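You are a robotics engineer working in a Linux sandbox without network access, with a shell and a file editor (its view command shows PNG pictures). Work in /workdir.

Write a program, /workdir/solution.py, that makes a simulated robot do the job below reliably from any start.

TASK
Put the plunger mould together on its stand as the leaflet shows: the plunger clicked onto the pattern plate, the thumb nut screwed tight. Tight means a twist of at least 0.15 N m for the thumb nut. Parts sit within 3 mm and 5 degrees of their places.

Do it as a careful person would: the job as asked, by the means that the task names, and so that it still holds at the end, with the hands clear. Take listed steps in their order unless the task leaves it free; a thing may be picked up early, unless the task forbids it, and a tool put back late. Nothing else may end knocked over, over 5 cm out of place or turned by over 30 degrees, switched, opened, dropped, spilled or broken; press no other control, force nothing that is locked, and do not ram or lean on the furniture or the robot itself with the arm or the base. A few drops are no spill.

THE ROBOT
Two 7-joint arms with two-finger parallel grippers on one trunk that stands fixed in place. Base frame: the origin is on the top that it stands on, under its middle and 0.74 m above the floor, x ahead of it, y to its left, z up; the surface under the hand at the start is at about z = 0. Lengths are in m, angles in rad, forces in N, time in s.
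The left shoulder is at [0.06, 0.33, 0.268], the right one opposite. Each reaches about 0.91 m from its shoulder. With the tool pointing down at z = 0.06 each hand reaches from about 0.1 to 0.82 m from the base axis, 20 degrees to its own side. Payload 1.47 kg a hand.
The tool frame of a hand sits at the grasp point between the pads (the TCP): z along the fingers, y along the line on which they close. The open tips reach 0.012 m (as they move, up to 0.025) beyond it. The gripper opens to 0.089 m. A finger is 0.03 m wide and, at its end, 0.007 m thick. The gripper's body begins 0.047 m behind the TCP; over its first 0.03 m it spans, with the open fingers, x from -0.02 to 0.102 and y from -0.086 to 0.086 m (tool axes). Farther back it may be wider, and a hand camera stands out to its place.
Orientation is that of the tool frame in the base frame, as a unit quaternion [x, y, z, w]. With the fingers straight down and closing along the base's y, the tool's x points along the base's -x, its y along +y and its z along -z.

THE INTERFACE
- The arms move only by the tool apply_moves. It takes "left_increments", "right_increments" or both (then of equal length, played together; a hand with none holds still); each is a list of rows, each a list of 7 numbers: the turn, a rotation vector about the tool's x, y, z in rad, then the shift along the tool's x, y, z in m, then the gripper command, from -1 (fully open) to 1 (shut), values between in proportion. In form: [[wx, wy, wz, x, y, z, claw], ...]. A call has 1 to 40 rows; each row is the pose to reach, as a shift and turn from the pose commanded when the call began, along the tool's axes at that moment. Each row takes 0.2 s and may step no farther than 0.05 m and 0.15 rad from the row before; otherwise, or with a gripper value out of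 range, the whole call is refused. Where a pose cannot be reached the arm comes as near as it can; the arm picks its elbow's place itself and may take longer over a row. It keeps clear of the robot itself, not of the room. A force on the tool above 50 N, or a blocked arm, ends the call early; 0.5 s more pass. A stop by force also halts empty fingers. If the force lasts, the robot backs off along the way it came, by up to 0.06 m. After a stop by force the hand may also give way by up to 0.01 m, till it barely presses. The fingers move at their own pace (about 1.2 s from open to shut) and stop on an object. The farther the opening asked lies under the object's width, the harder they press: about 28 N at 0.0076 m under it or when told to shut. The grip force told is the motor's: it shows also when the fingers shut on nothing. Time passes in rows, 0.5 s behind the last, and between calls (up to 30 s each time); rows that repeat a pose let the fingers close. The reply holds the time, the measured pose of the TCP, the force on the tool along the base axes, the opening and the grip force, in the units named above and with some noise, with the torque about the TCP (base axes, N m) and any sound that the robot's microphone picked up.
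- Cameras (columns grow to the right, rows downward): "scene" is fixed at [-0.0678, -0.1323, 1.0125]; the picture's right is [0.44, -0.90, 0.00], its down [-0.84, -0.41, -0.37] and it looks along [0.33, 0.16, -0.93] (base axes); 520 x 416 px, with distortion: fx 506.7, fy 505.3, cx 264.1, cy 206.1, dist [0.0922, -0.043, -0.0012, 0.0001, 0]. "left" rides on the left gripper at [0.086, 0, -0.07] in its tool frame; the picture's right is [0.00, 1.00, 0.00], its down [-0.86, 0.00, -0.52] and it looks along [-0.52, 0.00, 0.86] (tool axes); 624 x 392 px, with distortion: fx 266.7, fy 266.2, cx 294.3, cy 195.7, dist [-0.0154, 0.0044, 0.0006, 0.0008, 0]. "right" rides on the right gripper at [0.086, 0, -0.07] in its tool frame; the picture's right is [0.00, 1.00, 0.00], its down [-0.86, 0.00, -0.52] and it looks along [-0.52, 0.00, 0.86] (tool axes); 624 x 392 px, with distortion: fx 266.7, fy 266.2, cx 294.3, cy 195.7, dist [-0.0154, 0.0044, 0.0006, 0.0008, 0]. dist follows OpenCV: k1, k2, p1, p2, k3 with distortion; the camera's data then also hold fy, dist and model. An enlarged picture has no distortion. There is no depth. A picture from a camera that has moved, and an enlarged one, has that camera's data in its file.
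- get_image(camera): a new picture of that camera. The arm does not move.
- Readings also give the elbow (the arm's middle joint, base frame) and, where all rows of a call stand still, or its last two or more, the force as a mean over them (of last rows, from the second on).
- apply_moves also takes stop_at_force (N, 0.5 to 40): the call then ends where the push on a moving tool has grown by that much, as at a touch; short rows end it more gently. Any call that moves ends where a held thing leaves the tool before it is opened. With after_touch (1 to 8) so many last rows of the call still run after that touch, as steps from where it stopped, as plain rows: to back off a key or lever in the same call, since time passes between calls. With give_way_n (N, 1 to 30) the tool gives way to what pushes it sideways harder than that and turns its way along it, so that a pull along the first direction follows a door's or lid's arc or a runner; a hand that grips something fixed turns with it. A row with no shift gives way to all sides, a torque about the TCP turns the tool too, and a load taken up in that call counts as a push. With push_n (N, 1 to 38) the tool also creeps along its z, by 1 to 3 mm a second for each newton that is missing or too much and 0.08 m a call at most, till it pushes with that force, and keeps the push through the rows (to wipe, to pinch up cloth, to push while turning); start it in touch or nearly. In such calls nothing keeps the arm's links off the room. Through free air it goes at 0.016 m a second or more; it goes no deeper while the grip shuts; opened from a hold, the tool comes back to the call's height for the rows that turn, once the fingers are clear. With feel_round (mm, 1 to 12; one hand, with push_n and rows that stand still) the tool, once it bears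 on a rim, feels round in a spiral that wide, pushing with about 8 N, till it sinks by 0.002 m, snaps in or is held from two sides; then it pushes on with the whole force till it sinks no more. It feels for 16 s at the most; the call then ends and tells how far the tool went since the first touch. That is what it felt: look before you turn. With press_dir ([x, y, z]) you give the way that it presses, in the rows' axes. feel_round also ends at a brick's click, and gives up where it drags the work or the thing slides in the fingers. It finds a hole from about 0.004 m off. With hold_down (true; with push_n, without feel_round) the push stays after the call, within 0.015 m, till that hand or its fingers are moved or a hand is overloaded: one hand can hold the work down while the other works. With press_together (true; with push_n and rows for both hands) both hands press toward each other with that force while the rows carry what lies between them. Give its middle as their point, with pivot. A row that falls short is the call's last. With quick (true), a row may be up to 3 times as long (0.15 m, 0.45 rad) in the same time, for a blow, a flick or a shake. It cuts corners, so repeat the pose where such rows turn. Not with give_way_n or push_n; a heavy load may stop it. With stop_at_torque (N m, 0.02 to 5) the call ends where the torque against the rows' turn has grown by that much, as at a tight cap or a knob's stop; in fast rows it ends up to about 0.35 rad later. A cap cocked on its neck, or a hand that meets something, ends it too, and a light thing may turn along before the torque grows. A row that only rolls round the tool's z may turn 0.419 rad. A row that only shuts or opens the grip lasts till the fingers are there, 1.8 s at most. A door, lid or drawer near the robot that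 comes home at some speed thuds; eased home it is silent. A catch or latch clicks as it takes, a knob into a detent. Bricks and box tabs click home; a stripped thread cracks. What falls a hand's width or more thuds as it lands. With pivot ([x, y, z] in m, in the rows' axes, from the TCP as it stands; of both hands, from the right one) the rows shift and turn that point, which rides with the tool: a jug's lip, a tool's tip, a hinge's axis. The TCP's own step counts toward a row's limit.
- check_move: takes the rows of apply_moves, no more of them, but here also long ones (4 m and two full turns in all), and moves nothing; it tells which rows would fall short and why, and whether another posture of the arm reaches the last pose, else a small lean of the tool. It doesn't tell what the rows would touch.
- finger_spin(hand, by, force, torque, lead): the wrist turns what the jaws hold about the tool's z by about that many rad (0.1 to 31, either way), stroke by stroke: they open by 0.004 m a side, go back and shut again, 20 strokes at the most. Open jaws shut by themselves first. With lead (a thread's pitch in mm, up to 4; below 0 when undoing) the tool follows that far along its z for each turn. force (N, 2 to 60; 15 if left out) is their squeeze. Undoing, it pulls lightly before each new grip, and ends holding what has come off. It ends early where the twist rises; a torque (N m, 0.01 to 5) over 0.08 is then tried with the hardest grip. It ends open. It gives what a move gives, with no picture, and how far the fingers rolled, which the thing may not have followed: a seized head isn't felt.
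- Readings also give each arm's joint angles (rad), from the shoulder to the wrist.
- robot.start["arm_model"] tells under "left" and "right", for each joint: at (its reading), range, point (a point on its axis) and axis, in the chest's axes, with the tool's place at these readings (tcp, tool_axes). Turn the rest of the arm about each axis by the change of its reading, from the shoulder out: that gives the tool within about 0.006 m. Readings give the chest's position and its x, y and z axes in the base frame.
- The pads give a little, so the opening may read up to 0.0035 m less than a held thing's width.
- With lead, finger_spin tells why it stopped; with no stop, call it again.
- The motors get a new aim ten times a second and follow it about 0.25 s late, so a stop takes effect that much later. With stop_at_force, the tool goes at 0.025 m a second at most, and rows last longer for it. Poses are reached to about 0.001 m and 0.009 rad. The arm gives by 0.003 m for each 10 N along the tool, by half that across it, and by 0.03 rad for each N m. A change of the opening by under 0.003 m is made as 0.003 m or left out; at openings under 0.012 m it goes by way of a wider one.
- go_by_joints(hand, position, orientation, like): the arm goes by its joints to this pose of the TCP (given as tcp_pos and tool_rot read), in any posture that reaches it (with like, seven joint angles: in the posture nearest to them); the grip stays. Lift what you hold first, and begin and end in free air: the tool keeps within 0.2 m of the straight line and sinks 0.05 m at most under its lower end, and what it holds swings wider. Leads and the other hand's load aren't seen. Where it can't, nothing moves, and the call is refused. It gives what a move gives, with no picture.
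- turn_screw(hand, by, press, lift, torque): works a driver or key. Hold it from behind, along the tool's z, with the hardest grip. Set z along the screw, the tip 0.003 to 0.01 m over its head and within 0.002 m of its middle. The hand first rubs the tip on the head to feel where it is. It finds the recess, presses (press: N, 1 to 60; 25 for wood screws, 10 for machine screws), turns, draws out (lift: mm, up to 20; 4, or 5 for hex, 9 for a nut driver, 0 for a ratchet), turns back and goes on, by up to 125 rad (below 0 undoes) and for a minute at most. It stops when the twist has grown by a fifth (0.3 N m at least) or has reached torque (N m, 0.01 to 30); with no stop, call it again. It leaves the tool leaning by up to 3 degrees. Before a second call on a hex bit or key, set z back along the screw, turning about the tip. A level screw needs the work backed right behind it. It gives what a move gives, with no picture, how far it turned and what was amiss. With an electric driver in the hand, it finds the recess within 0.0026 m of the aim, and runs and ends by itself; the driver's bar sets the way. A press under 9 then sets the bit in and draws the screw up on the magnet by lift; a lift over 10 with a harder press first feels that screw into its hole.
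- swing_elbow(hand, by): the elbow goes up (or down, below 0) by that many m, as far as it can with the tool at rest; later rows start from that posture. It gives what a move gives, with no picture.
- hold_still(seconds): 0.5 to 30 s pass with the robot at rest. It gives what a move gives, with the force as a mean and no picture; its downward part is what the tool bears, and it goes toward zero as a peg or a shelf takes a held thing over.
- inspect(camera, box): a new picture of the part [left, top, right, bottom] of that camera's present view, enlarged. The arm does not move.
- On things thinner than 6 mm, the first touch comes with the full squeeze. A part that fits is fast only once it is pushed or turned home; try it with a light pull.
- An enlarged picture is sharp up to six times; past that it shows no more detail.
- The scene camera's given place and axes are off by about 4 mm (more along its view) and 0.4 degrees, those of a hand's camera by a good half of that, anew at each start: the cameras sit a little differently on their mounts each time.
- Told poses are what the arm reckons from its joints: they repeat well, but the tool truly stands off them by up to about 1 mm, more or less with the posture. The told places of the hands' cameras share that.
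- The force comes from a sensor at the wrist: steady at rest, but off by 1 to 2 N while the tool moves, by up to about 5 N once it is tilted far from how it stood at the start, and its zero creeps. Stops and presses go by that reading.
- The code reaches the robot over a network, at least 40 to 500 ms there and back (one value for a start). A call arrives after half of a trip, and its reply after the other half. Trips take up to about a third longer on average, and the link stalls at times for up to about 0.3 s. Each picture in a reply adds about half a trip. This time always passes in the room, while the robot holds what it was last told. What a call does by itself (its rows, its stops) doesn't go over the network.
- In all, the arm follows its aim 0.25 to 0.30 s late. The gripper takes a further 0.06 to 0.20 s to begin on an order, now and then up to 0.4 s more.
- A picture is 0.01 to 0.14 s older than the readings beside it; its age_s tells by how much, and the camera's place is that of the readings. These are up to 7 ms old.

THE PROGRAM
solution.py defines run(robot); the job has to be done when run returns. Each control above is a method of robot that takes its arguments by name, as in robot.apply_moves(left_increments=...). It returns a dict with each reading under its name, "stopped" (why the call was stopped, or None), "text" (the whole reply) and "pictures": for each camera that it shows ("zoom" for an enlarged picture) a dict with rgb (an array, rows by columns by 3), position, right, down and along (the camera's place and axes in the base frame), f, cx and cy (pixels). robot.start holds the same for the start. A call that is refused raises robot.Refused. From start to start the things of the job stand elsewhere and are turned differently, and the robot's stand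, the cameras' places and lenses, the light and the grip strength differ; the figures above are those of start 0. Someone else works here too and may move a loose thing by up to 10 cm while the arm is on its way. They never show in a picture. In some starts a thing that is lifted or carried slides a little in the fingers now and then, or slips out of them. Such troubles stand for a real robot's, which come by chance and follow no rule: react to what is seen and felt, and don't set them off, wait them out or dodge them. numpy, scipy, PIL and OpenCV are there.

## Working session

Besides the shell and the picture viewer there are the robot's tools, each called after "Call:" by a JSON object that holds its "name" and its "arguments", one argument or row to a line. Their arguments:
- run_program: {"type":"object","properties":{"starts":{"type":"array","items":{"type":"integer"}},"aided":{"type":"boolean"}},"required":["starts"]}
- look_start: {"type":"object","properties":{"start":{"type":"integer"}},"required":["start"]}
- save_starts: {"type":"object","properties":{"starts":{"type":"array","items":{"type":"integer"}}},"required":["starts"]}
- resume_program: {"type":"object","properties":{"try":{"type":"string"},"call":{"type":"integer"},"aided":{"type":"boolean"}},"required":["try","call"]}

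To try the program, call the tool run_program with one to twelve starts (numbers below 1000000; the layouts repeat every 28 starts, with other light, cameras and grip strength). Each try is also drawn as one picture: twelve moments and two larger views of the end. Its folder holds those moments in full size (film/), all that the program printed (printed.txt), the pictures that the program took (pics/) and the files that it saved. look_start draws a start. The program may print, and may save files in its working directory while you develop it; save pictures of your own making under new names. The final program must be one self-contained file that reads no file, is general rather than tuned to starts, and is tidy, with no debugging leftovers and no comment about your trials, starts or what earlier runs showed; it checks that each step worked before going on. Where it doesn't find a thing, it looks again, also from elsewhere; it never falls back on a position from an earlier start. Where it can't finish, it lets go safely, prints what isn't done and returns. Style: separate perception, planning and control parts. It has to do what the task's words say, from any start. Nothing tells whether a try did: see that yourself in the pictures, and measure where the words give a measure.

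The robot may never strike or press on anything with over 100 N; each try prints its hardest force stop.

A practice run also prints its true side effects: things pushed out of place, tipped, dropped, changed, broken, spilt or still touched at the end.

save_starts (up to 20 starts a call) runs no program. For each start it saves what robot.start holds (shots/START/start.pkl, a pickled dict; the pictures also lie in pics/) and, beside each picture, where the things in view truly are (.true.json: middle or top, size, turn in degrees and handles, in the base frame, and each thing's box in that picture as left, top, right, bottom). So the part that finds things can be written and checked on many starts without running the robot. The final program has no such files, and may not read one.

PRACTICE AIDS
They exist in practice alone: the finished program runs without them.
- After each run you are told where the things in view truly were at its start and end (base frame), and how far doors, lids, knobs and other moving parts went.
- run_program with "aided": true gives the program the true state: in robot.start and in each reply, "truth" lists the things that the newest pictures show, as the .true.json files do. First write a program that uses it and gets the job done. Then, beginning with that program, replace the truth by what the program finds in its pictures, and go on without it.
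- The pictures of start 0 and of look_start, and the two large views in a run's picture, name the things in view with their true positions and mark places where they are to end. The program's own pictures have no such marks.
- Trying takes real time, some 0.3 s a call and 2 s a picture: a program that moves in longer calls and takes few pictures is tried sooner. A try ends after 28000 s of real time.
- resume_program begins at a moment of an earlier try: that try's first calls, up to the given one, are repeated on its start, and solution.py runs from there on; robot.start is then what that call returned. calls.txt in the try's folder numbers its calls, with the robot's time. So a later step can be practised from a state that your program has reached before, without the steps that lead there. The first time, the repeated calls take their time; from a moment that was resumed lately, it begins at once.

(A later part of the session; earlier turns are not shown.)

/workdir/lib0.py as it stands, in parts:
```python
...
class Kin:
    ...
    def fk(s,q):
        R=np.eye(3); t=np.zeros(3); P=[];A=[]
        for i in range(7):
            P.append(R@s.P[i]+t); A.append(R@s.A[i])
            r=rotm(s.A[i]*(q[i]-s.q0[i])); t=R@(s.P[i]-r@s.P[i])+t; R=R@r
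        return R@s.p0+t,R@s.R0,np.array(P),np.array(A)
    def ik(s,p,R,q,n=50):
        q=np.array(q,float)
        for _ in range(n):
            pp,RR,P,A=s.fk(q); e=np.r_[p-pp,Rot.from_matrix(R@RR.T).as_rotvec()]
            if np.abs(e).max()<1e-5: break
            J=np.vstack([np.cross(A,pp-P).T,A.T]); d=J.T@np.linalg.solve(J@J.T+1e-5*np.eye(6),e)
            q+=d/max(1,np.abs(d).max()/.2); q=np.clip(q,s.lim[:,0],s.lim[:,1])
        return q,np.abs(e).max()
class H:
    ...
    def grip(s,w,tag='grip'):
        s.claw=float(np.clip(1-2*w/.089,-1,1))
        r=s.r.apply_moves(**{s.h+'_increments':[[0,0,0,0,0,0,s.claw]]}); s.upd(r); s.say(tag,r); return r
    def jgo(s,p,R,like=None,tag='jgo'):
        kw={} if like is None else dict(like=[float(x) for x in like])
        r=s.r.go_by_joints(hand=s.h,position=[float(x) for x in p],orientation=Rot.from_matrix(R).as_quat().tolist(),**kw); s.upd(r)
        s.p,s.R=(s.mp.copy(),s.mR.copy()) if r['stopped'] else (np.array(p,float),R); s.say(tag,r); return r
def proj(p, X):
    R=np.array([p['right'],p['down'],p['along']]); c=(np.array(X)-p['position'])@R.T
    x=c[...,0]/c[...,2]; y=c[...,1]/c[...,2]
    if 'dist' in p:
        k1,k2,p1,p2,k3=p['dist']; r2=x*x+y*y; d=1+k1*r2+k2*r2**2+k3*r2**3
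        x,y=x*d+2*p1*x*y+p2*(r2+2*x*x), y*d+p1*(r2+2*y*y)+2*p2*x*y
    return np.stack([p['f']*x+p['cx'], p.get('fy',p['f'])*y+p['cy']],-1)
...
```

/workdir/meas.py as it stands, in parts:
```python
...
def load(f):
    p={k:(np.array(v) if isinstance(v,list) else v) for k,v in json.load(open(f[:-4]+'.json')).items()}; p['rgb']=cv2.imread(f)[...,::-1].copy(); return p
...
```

View /workdir/v/a.png

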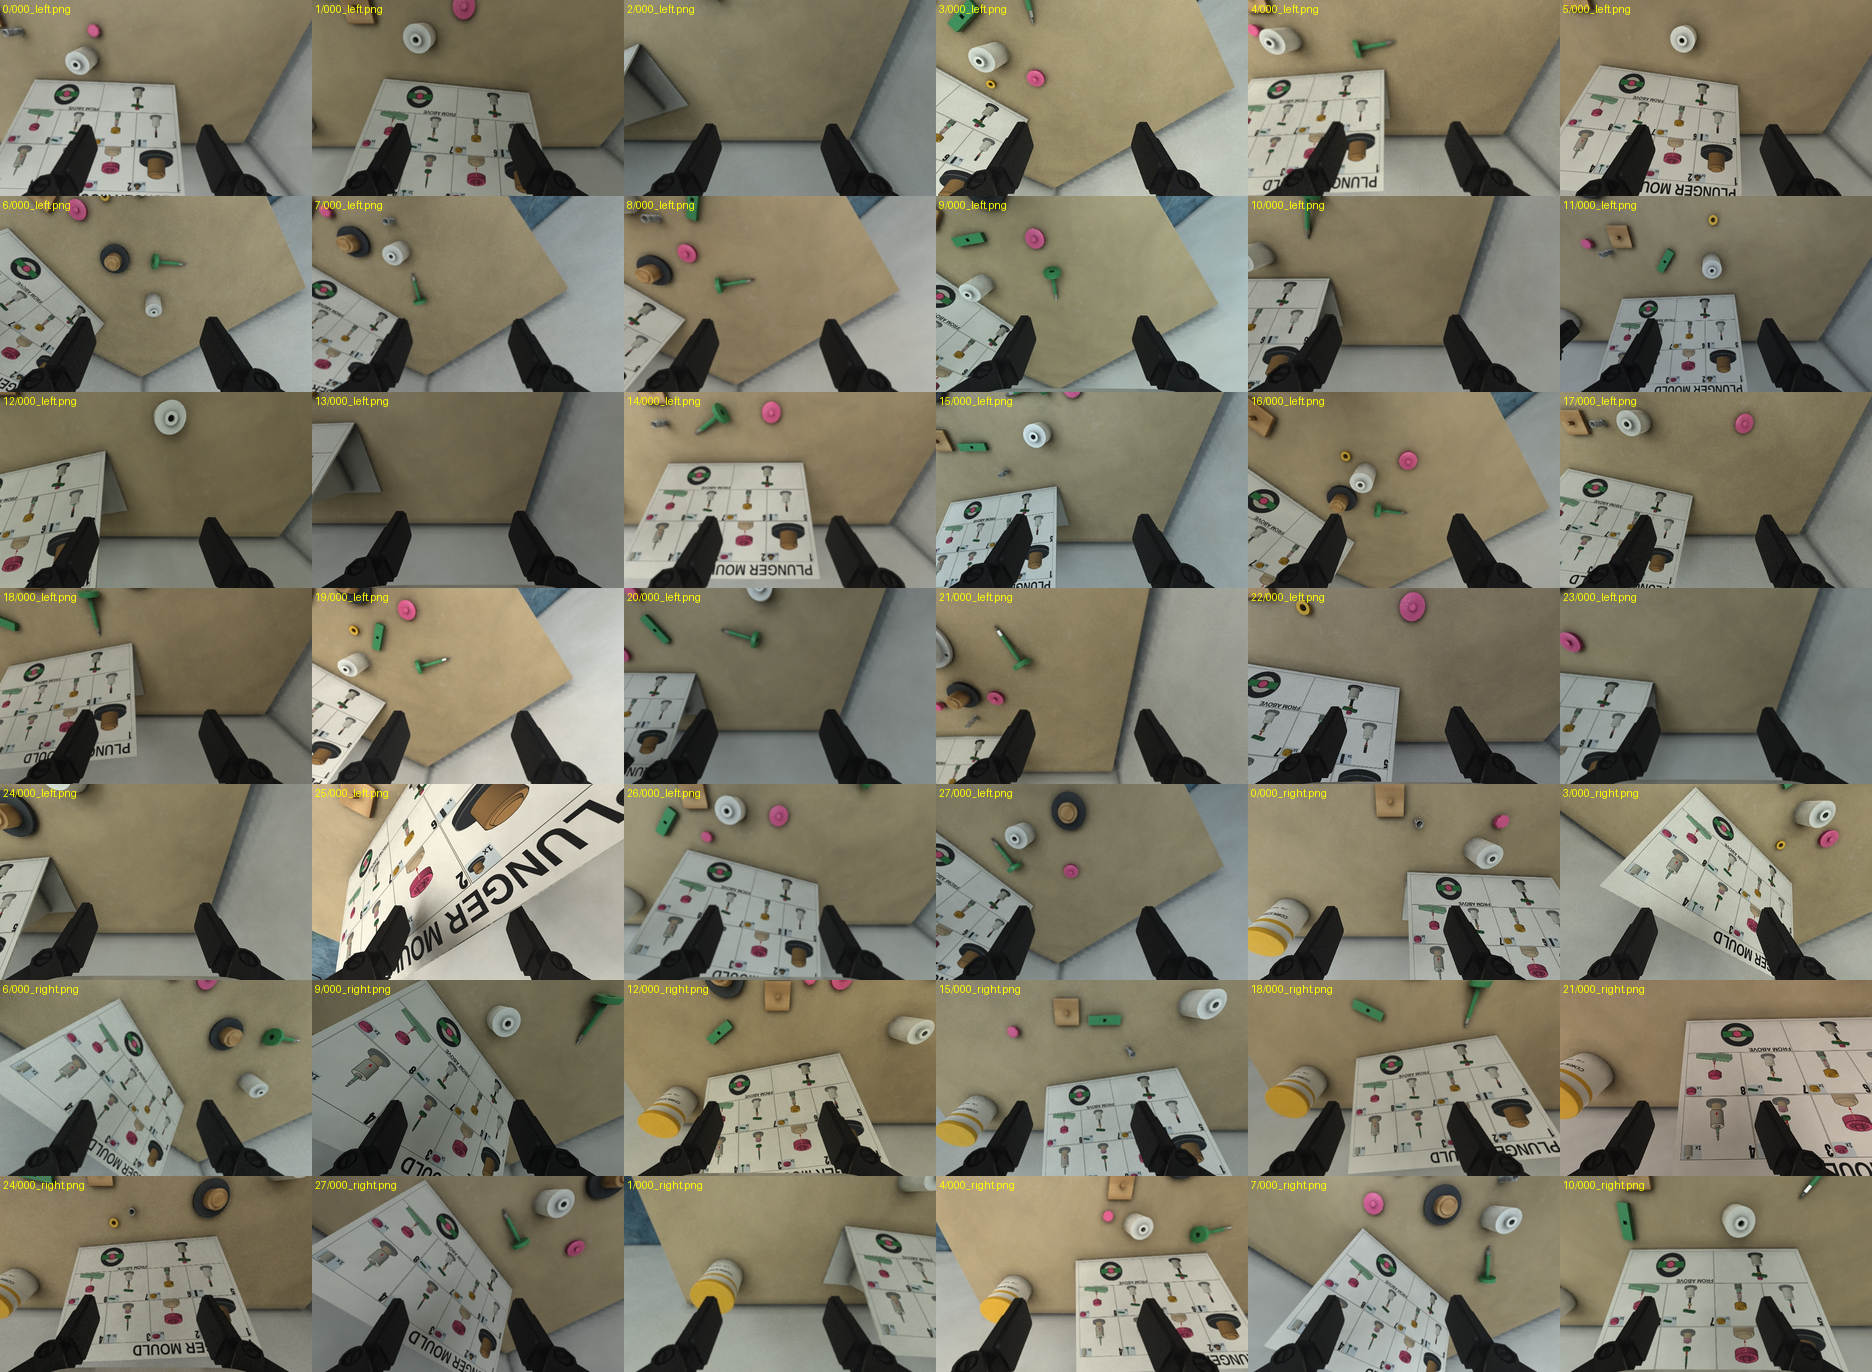

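```bash
cd /workdir; cat > col.py <<'EOF'
from lib0 import *
import json
from scipy.ndimage import gaussian_filter
def logc(rgb):
    L=np.log(cv2.GaussianBlur(rgb.astype(np.float32),(0,0),.8)+3); return np.dstack([L[...,0]-L[...,1],L[...,2]-L[...,1],L.mean(2)])
def table(c):
    m=(c[...,2]>3.9); a,b=c[m][:,0],c[m][:,1]
    H,_,_=np.histogram2d(a,b,bins=120,range=[[-.6,.6],[-.9,.3]]); H=gaussian_filter(H,2)
    from scipy.ndimage import maximum_filter
    pk=np.argwhere((H==maximum_filter(H,9))&(H>.06*H.max())); return [(round(-.6+.01*i+.005,2),round(-.9+.01*j+.005,2),round(H[i,j]/H.max(),2)) for i,j in pk]
pts={'pattern plate':(.015,.012),'thumb nut':(0,.019),'mould barrel':(.02,.064),'spring collar':(.009,.01),'cross handle':(.008,.014),'peg block':(.02,.014),'mould stand':(.036,.014),'post':(0,.052),'coil spring':(0,.02)}
out={k:[] for k in pts}
for s in range(28):
    d=pickle.load(open(f'shots/{s}/start.pkl','rb'))
    for cam in ('left','right'):
        p=d['pictures'][cam]; c=logc(p['rgb']); pk=table(c); t=min(pk,key=lambda x:x[1]-x[0]); 
        m=(abs(c[...,0]-t[0])<.04)&(abs(c[...,1]-t[1])<.05); l0=np.median(c[m][:,2])
        if s%4==0: print(s,cam,np.array(pk).tolist(),round(float(np.exp(l0))))
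        for th in json.load(open(f'shots/{s}/pics/000_{cam}.true.json'))['things']:
            for n in ([th['name']]+(['post'] if th['name']=='mould stand' else [])):
                if n not in pts: continue
                r,z=pts[n]; a=np.linspace(0,6.28,12); uv=proj(p,np.c_[th['centre'][0]+r*np.cos(a),th['centre'][1]+r*np.sin(a),z+0*a]).astype(int)
                if uv.min()<0 or uv[:,0].max()>=624 or uv[:,1].max()>=230: continue
                out[n].append(np.median(c[uv[:,1],uv[:,0]],0)-[t[0],t[1],l0])
for n,v in out.items():
    v=np.array(v); print(n,len(v),np.median(v,0).round(2),np.percentile(v,5,axis=0).round(2),np.percentile(v,95,axis=0).round(2))
EOF
python3 col.py
```

```text
0 left [[-0.02, -0.04, 0.96], [0.09, -0.24, 1.0]] 122
0 right [[-0.02, -0.05, 0.56], [0.08, -0.22, 1.0]] 127
4 left [[0.0, -0.08, 1.0], [0.11, -0.3, 0.99]] 123
4 right [[0.02, -0.07, 0.82], [0.12, -0.26, 1.0]] 149
8 left [[-0.01, -0.05, 0.47], [0.11, -0.26, 1.0]] 125
8 right [[0.02, -0.05, 0.89], [0.12, -0.24, 1.0]] 131
12 left [[-0.02, -0.09, 0.62], [0.08, -0.32, 1.0]] 95
12 right [[0.02, -0.14, 0.65], [0.12, -0.34, 1.0]] 118
16 left [[-0.02, -0.06, 0.26], [0.1, -0.28, 1.0]] 120
16 right [[0.0, -0.06, 0.86], [0.11, -0.26, 1.0]] 123
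20 left [[-0.05, -0.02, 1.0], [0.05, -0.21, 0.96]] 101
20 right [[-0.02, -0.05, 1.0], [0.08, -0.26, 0.65]] 103
24 left [[-0.02, -0.07, 1.0], [0.09, -0.29, 0.98]] 117
24 right [[0.02, -0.08, 1.0], [0.12, -0.29, 0.95]] 103
pattern plate 19 [ 0.71  0.65 -0.01] [ 0.69  0.63 -0.06] [0.74 0.66 0.09]
thumb nut 13 [0.67 0.63 0.11] [ 0.61  0.59 -0.11] [0.73 0.65 0.21]
mould barrel 28 [-0.12  0.22  0.4 ] [-0.13  0.2   0.31] [-0.12  0.24  0.49]
spring collar 11 [ 0.1  -0.7  -0.08] [ 0.08 -0.77 -0.45] [ 0.11 -0.55  0.1 ]
cross handle 17 [-0.81 -0.15 -0.32] [-0.86 -0.18 -0.42] [-0.75 -0.11 -0.22]
peg block 10 [ 0.11 -0.12 -0.02] [ 0.09 -0.18 -0.18] [ 0.12 -0.1   0.12]
mould stand 10 [-0.18  0.28 -0.91] [-0.19  0.26 -1.07] [-0.14  0.29 -0.81]
post 10 [ 0.14 -0.19 -0.11] [ 0.13 -0.21 -0.21] [ 0.16 -0.17 -0.05]
coil spring 17 [-0.11  0.19 -0.3 ] [-0.13  0.09 -1.56] [-0.06  0.24  0.07]
```

```bash
mkdir -p /workdir/src; cd /workdir; cat > exp.py <<'EOF'
def run(robot):
    arms=[H(robot,'left'),H(robot,'right')]; out=[]
    st={k:v for k,v in robot.start.items()}
    for a in arms:
        p=np.array([*a.p[:2],max(a.p[2],.36)]); q,e=a.k.ik(p,a.R,a.q); a.jgo(p,a.R,q)
    for a in arms:
        q=a.q.copy(); sg=-np.sign(q[6]); first=np.clip(q[6]*-sg,1.8,2.9)*-sg
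        for i in range(4):
            q[6]=first+sg*i*np.pi/2; p,R,_,_=a.k.fk(q); r=a.jgo(p,R,q)
            out.append((a.h,robot.get_image(camera=a.h),r))
    pickle.dump((st,out),open('survey.pkl','wb'))
EOF
cat lib0.py exp.py | sed 's/; s.say(tag,r); return r$/; return r/' > solution.py; python3 - <<'EOF'
import pickle,numpy as np
print([ (round(d['left_joint angles'][6],1),round(d['right_joint angles'][6],1)) for d in (pickle.load(open(f'shots/{s}/start.pkl','rb')) for s in range(28))])
EOF
```

```text
[(-2.7, -2.4), (-2.3, 2.6), (2.8, -2.4), (2.5, -2.4), (-2.5, 2.7), (-2.4, 2.4), (2.6, -2.3), (2.5, -2.3), (2.4, -2.2), (2.4, -2.3), (2.6, -2.3), (-2.4, -2.6), (-2.5, -2.5), (2.8, -2.6), (-2.4, 2.8), (-2.6, -2.5), (2.4, -2.3), (-2.5, 2.6), (-2.5, -2.4), (2.4, -2.4), (-2.6, -2.4), (1.6, -2.3), (-2.3, 2.5), (2.6, -2.4), (2.7, -2.4), (-2.6, -2.4), (-2.2, 2.6), (2.7, -2.4)]
```

Call:
{"name": "run_program", "arguments": {
  "starts": [3,21,25],
  "aided": true
}}

```text
start 3: the program ran to its end; ended at 21 s after 18 calls; force stops 0; side effects: none; picture: runs/013_start3/film.png
truly, at the start (base frame, m): mould stand middle [0.095, 0.065, 0.026], turned -49.0 degrees; pattern plate middle [0.465, 0.365, 0.01], turned 132.0 degrees; mould barrel middle [0.399, 0.276, 0.037], turned -113.0 degrees; coil spring middle [0.267, 0.164, 0.008], turned -62.0 degrees; spring collar middle [0.483, 0.232, 0.005], turned 24.0 degrees; cross handle middle [0.317, 0.231, 0.007], turned -57.0 degrees; plunger middle [0.278, 0.38, 0.014], turned -80.0 degrees; thumb nut middle [0.157, 0.328, 0.01], turned -155.0 degrees; leaflet middle [0.553, 0.088, 0.133], turned -131.0 degrees; peg block middle [0.212, 0.155, 0.014], turned -155.0 degrees
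truly, at the end (base frame, m): mould stand middle [0.095, 0.065, 0.026], turned -49.0 degrees; pattern plate middle [0.465, 0.365, 0.01], turned 132.0 degrees; mould barrel middle [0.399, 0.276, 0.037], turned -113.0 degrees; coil spring middle [0.267, 0.164, 0.008], turned -62.0 degrees; spring collar middle [0.483, 0.232, 0.005], turned 24.0 degrees; cross handle middle [0.317, 0.231, 0.007], turned -57.0 degrees; plunger middle [0.278, 0.38, 0.014], turned -80.0 degrees; thumb nut middle [0.157, 0.328, 0.01], turned -155.0 degrees; leaflet middle [0.553, 0.088, 0.133], turned -131.0 degrees

start 21: the program ran to its end; ended at 23 s after 18 calls; force stops 0; side effects: none; picture: runs/013_start21/film.png
truly, at the start (base frame, m): mould stand middle [0.216, 0.36, 0.026], turned 90.0 degrees; pattern plate middle [0.228, 0.456, 0.01], turned 173.0 degrees; mould barrel middle [0.04, 0.227, 0.037], turned 175.0 degrees; coil spring middle [0.315, 0.351, 0.023], turned 157.0 degrees; spring collar middle [0.058, -0.082, 0.005], turned 16.0 degrees; cross handle middle [0.256, -0.052, 0.007], turned 20.0 degrees; plunger middle [0.068, 0.549, 0.014], turned 147.0 degrees; thumb nut middle [0.257, 0.259, 0.01], turned 45.0 degrees; leaflet middle [0.511, 0.235, 0.133], turned -89.0 degrees; peg block middle [0.23, 0.09, 0.014], turned -90.0 degrees; sealed corn starch tub middle [0.55, -0.25, 0.064], turned -90.0 degrees
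truly, at the end (base frame, m): mould stand middle [0.216, 0.36, 0.026], turned 90.0 degrees; pattern plate middle [0.228, 0.456, 0.01], turned 173.0 degrees; mould barrel middle [0.04, 0.227, 0.037], turned 175.0 degrees; coil spring middle [0.315, 0.351, 0.023], turned 157.0 degrees; spring collar middle [0.058, -0.082, 0.005], turned 16.0 degrees; cross handle middle [0.256, -0.052, 0.007], turned 20.0 degrees; plunger middle [0.068, 0.549, 0.014], turned 147.0 degrees; thumb nut middle [0.257, 0.259, 0.01], turned 45.0 degrees; leaflet middle [0.511, 0.235, 0.133], turned -89.0 degrees; peg block middle [0.23, 0.09, 0.014], turned -90.0 degrees

start 25: the program ran to its end; ended at 22 s after 18 calls; force stops 0; side effects: none; picture: runs/013_start25/film.png
truly, at the start (base frame, m): mould stand middle [0.137, 0.152, 0.026], turned 101.0 degrees; pattern plate middle [0.058, 0.067, 0.01], turned 30.0 degrees; mould barrel middle [0.109, -0.058, 0.037], turned 46.0 degrees; coil spring middle [0.301, -0.091, 0.023], turned 28.0 degrees; spring collar middle [0.401, -0.272, 0.005], turned -83.0 degrees; cross handle middle [0.23, -0.261, 0.007], turned -10.0 degrees; plunger middle [0.281, -0.188, 0.014], turned -77.0 degrees; thumb nut middle [0.194, -0.038, 0.01], turned -131.0 degrees; leaflet middle [0.453, 0.046, 0.133], turned -44.0 degrees; peg block middle [0.344, -0.069, 0.014], turned -30.0 degrees
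truly, at the end (base frame, m): mould stand middle [0.137, 0.152, 0.026], turned 101.0 degrees; pattern plate middle [0.058, 0.067, 0.01], turned 30.0 degrees; mould barrel middle [0.109, -0.058, 0.037], turned 46.0 degrees; coil spring middle [0.301, -0.091, 0.023], turned 28.0 degrees; spring collar middle [0.401, -0.272, 0.005], turned -83.0 degrees; cross handle middle [0.23, -0.261, 0.007], turned -10.0 degrees; plunger middle [0.281, -0.188, 0.014], turned -77.0 degrees; thumb nut middle [0.194, -0.038, 0.01], turned -131.0 degrees; leaflet middle [0.453, 0.046, 0.133], turned -44.0 degrees; peg block middle [0.344, -0.069, 0.014], turned -30.0 degrees
```

```bash
cd /workdir; ls; ls runs; cat lib0.py; cat exp.py; cat shape.py; cat mont.py; cat meas.py; cat top.py
```

```text
col.py
exp.py
lib0.py
meas.py
mont.py
ov.py
pics
runs
shape.py
shots
solution.py
src
start0
top.py
v
003_start0
004_start0
005_start0
006_start0
007_start0
008_start0
009_start0
010_start0
011_start0
012_start13
013_start21
013_start25
013_start3
import numpy as np, cv2, time, pickle
from scipy.spatial.transform import Rotation as Rot
np.set_printoptions(precision=4,suppress=True,linewidth=200)
def rotm(v): return Rot.from_rotvec(v).as_matrix()
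def down(yaw=0.0): return rotm([0,0,yaw])@np.diag([-1.,1,-1])
class Kin:
    def __init__(s,start,hand):
        m=start['arm_model'][hand]; c=np.array(start['chest position'])
        s.q0=np.array(m['at']); s.lim=np.array(m['range']); s.P=np.array(m['point'])+c
        s.A=np.array(m['axis']); s.A/=np.linalg.norm(s.A,axis=1)[:,None]
        s.p0=np.array(m['tcp'])+c; s.R0=np.array(m['tool_axes']).T
    def fk(s,q):
        R=np.eye(3); t=np.zeros(3); P=[];A=[]
        for i in range(7):
            P.append(R@s.P[i]+t); A.append(R@s.A[i])
            r=rotm(s.A[i]*(q[i]-s.q0[i])); t=R@(s.P[i]-r@s.P[i])+t; R=R@r
        return R@s.p0+t,R@s.R0,np.array(P),np.array(A)
    def ik(s,p,R,q,n=50):
        q=np.array(q,float)
        for _ in range(n):
            pp,RR,P,A=s.fk(q); e=np.r_[p-pp,Rot.from_matrix(R@RR.T).as_rotvec()]
            if np.abs(e).max()<1e-5: break
            J=np.vstack([np.cross(A,pp-P).T,A.T]); d=J.T@np.linalg.solve(J@J.T+1e-5*np.eye(6),e)
            q+=d/max(1,np.abs(d).max()/.2); q=np.clip(q,s.lim[:,0],s.lim[:,1])
        return q,np.abs(e).max()
class H:
    def __init__(s,robot,hand):
        s.r=robot; s.h=hand; s.upd(robot.start); s.p,s.R=s.mp.copy(),s.mR.copy(); s.claw=1-2*min(1,s.gap/.089); s.k=Kin(robot.start,hand)
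    def upd(s,r):
        h=s.h; s.last=r
        s.mp=np.array(r[h+'_tcp_pos']); s.mR=Rot.from_quat(r[h+'_tool_rot']).as_matrix(); s.q=np.array(r[h+'_joint angles'])
        s.F=np.array(r[h+'_ft_force']); s.T=np.array(r[h+'_wrist_torque']); s.gap=r[h+'_finger_gap']; s.gf=r[h+'_grip_force']
    def rows(s,p,R,step=.03,rstep=.12):
        d=s.R.T@(np.array(p)-s.p); w=Rot.from_matrix(s.R.T@R).as_rotvec()
        n=int(max(1,np.ceil(np.linalg.norm(d)/step),np.ceil(np.linalg.norm(w)/rstep)))
        return [[*(w*i/n),*(d*i/n),s.claw] for i in range(1,n+1)]
    def say(s,tag,r):
        extra=[l for l in r['text'].split('\n') if not l.startswith(('t:','left_','right_','chest ','left joints allow','right joints allow','stops so','hardest'))]
        print(f"[{r['t']}] {s.h} {tag}: p={s.mp} F={s.F} T={s.T} gap={s.gap} gf={s.gf}",*extra)
    def go(s,p,R=None,step=.03,tag=None,hold=0,**kw):
        R=s.R if R is None else R
        rows=s.rows(p,R,step); rows+=[rows[-1]]*hold
        r=s.r.apply_moves(**{s.h+'_increments':[[float(x) for x in w] for w in rows]},**kw); s.upd(r)
        if r['stopped'] or kw: s.p,s.R=s.mp.copy(),s.mR.copy()
        else: s.p,s.R=np.array(p,float),R
        if tag or r["stopped"] or kw or "reach" in r["text"]: s.say(tag,r)
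        return r
    def grip(s,w,tag='grip'):
        s.claw=float(np.clip(1-2*w/.089,-1,1))
        r=s.r.apply_moves(**{s.h+'_increments':[[0,0,0,0,0,0,s.claw]]}); s.upd(r); s.say(tag,r); return r
    def jgo(s,p,R,like=None,tag='jgo'):
        kw={} if like is None else dict(like=[float(x) for x in like])
        r=s.r.go_by_joints(hand=s.h,position=[float(x) for x in p],orientation=Rot.from_matrix(R).as_quat().tolist(),**kw); s.upd(r)
        s.p,s.R=(s.mp.copy(),s.mR.copy()) if r['stopped'] else (np.array(p,float),R); s.say(tag,r); return r
def proj(p, X):
    R=np.array([p['right'],p['down'],p['along']]); c=(np.array(X)-p['position'])@R.T
    x=c[...,0]/c[...,2]; y=c[...,1]/c[...,2]
    if 'dist' in p:
        k1,k2,p1,p2,k3=p['dist']; r2=x*x+y*y; d=1+k1*r2+k2*r2**2+k3*r2**3
        x,y=x*d+2*p1*x*y+p2*(r2+2*x*x), y*d+p1*(r2+2*y*y)+2*p2*x*y
    return np.stack([p['f']*x+p['cx'], p.get('fy',p['f'])*y+p['cy']],-1)
def zoom(robot,cam,X,rad,pic=None):
    pic=pic or robot.get_image(camera=cam)['pictures'][cam]
    u,v=proj(pic,X); r=rad*pic['f']/np.linalg.norm(X-pic['position']); Hh,W=pic['rgb'].shape[:2]
    return robot.inspect(camera=cam,box=[int(max(0,u-r)),int(max(0,v-r)),int(min(W,u+r)),int(min(Hh,v+r))])
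def truth(r): return {t['name']:t for t in r['truth']}
def posture(a,p,R):
    """plain posture: arm plane through the wrist"""
    k=a.k; w=np.array(p)-R[:,2]*.247; az=np.arctan2(w[1]-k.P[0][1],w[0]-k.P[0][0])*np.sign(k.A[0][2])
    best=None
    for q7 in (-2,0,2):
        q,e=k.ik(np.array(p),R,[az,0,0,2.0,0,1.1,q7],100)
        if e<1e-4:
            c=abs(q[2])+abs(q[4])+.1*abs(q[6])
            if best is None or c<best[0]: best=(c,q)
    return best[1]
def jg(a,p,R): return a.jgo(p,R,posture(a,p,R))
def ext(g): return .012+np.sqrt(.055**2-(g/2-.0089)**2)-.042
def tell(robot,*names):
    r=robot.get_image(camera='scene'); T=truth(r)
    for n in T:
        if any(k in n for k in names): print('   TRUE',n,T[n]['centre'],T[n]['yaw'],T[n]['tilt'])
    return T
def run(robot):
    arms=[H(robot,'left'),H(robot,'right')]; out=[]
    st={k:v for k,v in robot.start.items()}
    for a in arms:
        p=np.array([*a.p[:2],max(a.p[2],.36)]); q,e=a.k.ik(p,a.R,a.q); a.jgo(p,a.R,q)
    for a in arms:
        q=a.q.copy(); sg=-np.sign(q[6]); first=np.clip(q[6]*-sg,1.8,2.9)*-sg
        for i in range(4):
            q[6]=first+sg*i*np.pi/2; p,R,_,_=a.k.fk(q); r=a.jgo(p,R,q)
            out.append((a.h,robot.get_image(camera=a.h),r))
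    pickle.dump((st,out),open('survey.pkl','wb'))
LINKS=[(0,(0,0,.03),(0,0,.16),.047),(1,(0,0,.16),(0,0,.267),.049),(2,(0,-.01,.267),(0,.06,.267),.049),(2,(0,.07,.267),(0,.07,.36),.047),(2,(0,.06,.37),(0,0,.39),.047),(2,(0,0,.39),(0,0,.46),.046),(3,(0,0,.46),(.0525,0,.56),.046),
 (4,(.0525,0,.56),(.0525,-.06,.56),.044),(4,(.0525,-.065,.56),(-.025,-.065,.65),.042),(4,(-.025,-.06,.65),(-.025,0,.67),.042),(4,(-.025,0,.67),(-.025,0,.76),.041),(5,(-.025,0,.76),(-.025,.055,.83),.036),(5,(-.025,.055,.83),(-.025,.055,.9035),.036),
 (6,(-.025,0,.9035),(-.101,0,.9035),.04),(6,(-.101,0,.895),(-.101,0,.98),.04)]
def hand(gap):
    return [((0,0,-.17),(0,0,-.12),.038),((0,-.025,-.07),(0,.025,-.07),.025),((.09,0,-.075),(.09,0,-.075),.02)]
MAST=[((0,0,0),(0,0,.04),.05),((0,0,.1),(-.12,0,.7),.02)]
import sys
from PIL import Image, ImageDraw
def mont(files,out,cols=3,scale=1.0,rot=0):
    ims=[Image.open(f).convert('RGB').rotate(rot,expand=True) for f in files]
    w=int(max(i.size[0] for i in ims)*scale);h=int(max(i.size[1] for i in ims)*scale)
    rows=(len(ims)+cols-1)//cols
    M=Image.new('RGB',(w*cols,h*rows))
    for k,(i,f) in enumerate(zip(ims,files)):
        i=i.resize((int(i.size[0]*scale),int(i.size[1]*scale)),Image.LANCZOS)
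        ImageDraw.Draw(i).text((3,3),'/'.join(f.replace('/pics','').split('/')[-2:]),fill=(255,255,0))
        M.paste(i,((k%cols)*w,(k//cols)*h))
    M.save(out)
if __name__=='__main__':
    mont(sys.argv[4:],sys.argv[1],int(sys.argv[2]),float(sys.argv[3]))
from lib0 import *
import json
from scipy.optimize import least_squares
def load(f):
    p={k:(np.array(v) if isinstance(v,list) else v) for k,v in json.load(open(f[:-4]+'.json')).items()}; p['rgb']=cv2.imread(f)[...,::-1].copy(); return p
if __name__=='__main__':
  th=np.linspace(0,2*np.pi,720)
  def ext(p,x,y,z,r):
    uv=proj(p,np.c_[x+r*np.cos(th),y+r*np.sin(th),z+0*th]); return np.array([uv[:,0].min(),uv[:,0].max(),uv[:,1].min(),uv[:,1].max()])
  def go(name,n,off,xy,circs,fixed):
    p=load(f'runs/005_start0/pics/{n}_zoom.png'); o=np.array([off[0],off[0],off[1],off[1]])
    def res(v):
        r=[]
        for i,(nm,e) in enumerate(circs.items()):
            d=ext(p,v[0],v[1],v[2+2*i],v[3+2*i])-(np.array(e,float)-o); r+=list(d[~np.isnan(d)])
            if nm in fixed: 
                z,rr=fixed[nm]
                if z is not None: r.append((v[2+2*i]-z)*1e4)
                if rr is not None: r.append((v[3+2*i]-rr)*1e4)
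        return r
    s=least_squares(res,[*xy]+[.02,.02]*len(circs),x_scale=.001)
    print(name,(s.x[:2]-xy)*1e3,'rms %.1f'%np.sqrt(np.mean(s.fun**2)),{k:(round(float(s.x[2+2*i]*1e3),1),round(float(s.x[3+2*i]*2e3),1)) for i,k in enumerate(circs)})
  N=np.nan
  go('stand','013',(624,0),(.204,-.061),dict(bot=[N,N,5,N],rim=[775,1098,36,N],postb=[856,1017,103,N],post=[844,1029,212,N],bossb=[869,1004,233,N],boss=[875,998,254,325]),dict(bot=(0,.045),rim=(None,.045),boss=(.052,None)))
  go('stand','007',(0,0),(.204,-.061),dict(bot=[N,N,11,N],rim=[161,461,24,N],post=[221,398,155,304],bossb=[245,374,179,N],boss=[251,368,195,293]),dict(bot=(0,.045),rim=(None,.045),boss=(.052,None)))
  go('collar','019',(1248,0),(.251,-.164),dict(bot=[N,N,68,N],top=[1422,1688,121,344],ch=[1482,1627,176,297],hole=[1494,1616,179,282]),dict(bot=(0,.012),top=(.010,None)))
  go('barrel','056',(1248,776),(.435,.006),dict(bot=[N,N,823,N],top=[1433,1681,924,1125],neck=[1504,1609,1020,1104],hole=[1529,1585,1041,1083]),dict(bot=(0,.0275),neck=(.074,None)))
  go('barrel','062',(0,1164),(.435,.006),dict(bot=[N,N,1166,N],top=[180,441,1394,N],neck=[256,365,1492,1551],hole=[283,339,1507,1535]),dict(bot=(0,.0275),neck=(.074,None)))
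  go('plate','075',(1248,1164),(.133,.096),dict(bot=[N,N,1193,N],top=[1393,1733,1268,1474],stud=[1518,1607,1396,N],studt=[1525,1600,1408,1451]),dict(bot=(0,.0235),top=(None,.0235)))
  go('plate','069',(624,1164),(.133,.096),dict(bot=[N,N,1196,N],top=[780,1086,1227,1488],studt=[899,966,1366,1424]),dict(bot=(0,.0235),top=(None,.0235)))
  go('spring','038',(1248,388),(.371,-.149),dict(bot=[1504,1612,416,N],top=[1495,1623,695,775],tin=[1506,1612,706,766]),dict(bot=(0,None),top=(.045,None)))
  go('nut','050',(624,776),(.37,.041),dict(top=[817,1067,992,1137],lobe=[792,1087,953,N],bot=[799,1078,836,N]),dict(top=(.019,None)))
  def ray(p,u,v): return p['right']*(u-p['cx'])/p['f']+p['down']*(v-p['cy'])/p['f']+p['along']
  def onz(p,u,v,z): d=ray(p,u,v); return p['position']+d*(z-p['position'][2])/d[2]
  p=load('runs/005_start0/pics/025_zoom.png')
  for pts in ([(214,440),(325,420),(379,719),(294,731)],[(286,585),(322,579),(327,610),(292,615)]):
    X=np.array([onz(p,u,v-388,.014) for u,v in pts]); print(np.linalg.norm(X-np.roll(X,1,0),axis=1)*1e3, X.mean(0))
import pickle, numpy as np, cv2, sys
def proj(p, X):
    R=np.array([p['right'],p['down'],p['along']]); c=(X-p['position'])@R.T
    x=c[...,0]/c[...,2]; y=c[...,1]/c[...,2]
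    ok=(c[...,2]>0.02)&(x*x+y*y<2.2)
    if 'dist' in p:
        k1,k2,p1,p2,k3=p['dist']; r2=x*x+y*y; d=1+k1*r2+k2*r2**2+k3*r2**3
        x,y=x*d+2*p1*x*y+p2*(r2+2*x*x), y*d+p1*(r2+2*y*y)+2*p2*x*y
    return p['f']*x+p['cx'], p.get('fy',p['f'])*y+p['cy'], ok
def top(p,res=0.005,x0=-0.5,x1=1.0,y0=-1.0,y1=1.0,z=0):
    xs=np.arange(x1,x0,-res); ys=np.arange(y1,y0,-res)
    X=np.stack(np.broadcast_arrays(xs[:,None],ys[None,:],np.full((1,1),z)),-1)
    u,v,ok=proj(p,X); u[~ok]=-5
    return cv2.remap(p['rgb'],u.astype('f'),v.astype('f'),cv2.INTER_LINEAR)
if __name__=='__main__':
    ims=[]
    for s in range(28):
        d=pickle.load(open(f'shots/{s}/start.pkl','rb'))
        P=d['pictures']; im=top(P['scene'])
        for c in ('left','right'):
            t=top(P[c]); m=im.sum(-1)==0; im[m]=t[m]
        for y in (-.33,.33): cv2.circle(im,(int((1-y)/.005),int((1-.06)/.005)),12,(255,0,0),1)
        cv2.circle(im,(200,200),3,(255,0,0),-1)
        cv2.putText(im,str(s),(5,20),0,.7,(255,255,0),2); ims.append(im)
        def loc(h):
            from scipy.spatial.transform import Rotation as Ro
            R=Ro.from_quat(d[h+'_tool_rot']).as_matrix()
            return np.round(R.T@(P[h]['position']-d[h+'_tcp_pos']),3).tolist(), np.round(R.T@P[h]['along'],2).tolist(), P[h]['f'], P[h]['rgb'].shape[:2]
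        print(s, np.round(d['left_tcp_pos'],2), np.round(d['right_tcp_pos'],2), np.round(d['left_elbow'],2), np.round(d['right_elbow'],2), loc('left'), P['scene']['f'], np.round(P['scene']['position'],2))
    ims+= [ims[0]*0]*2
    cv2.imwrite('v/a.png',np.vstack([np.hstack(ims[i:i+5]) for i in range(0,30,5)])[...,::-1])
```

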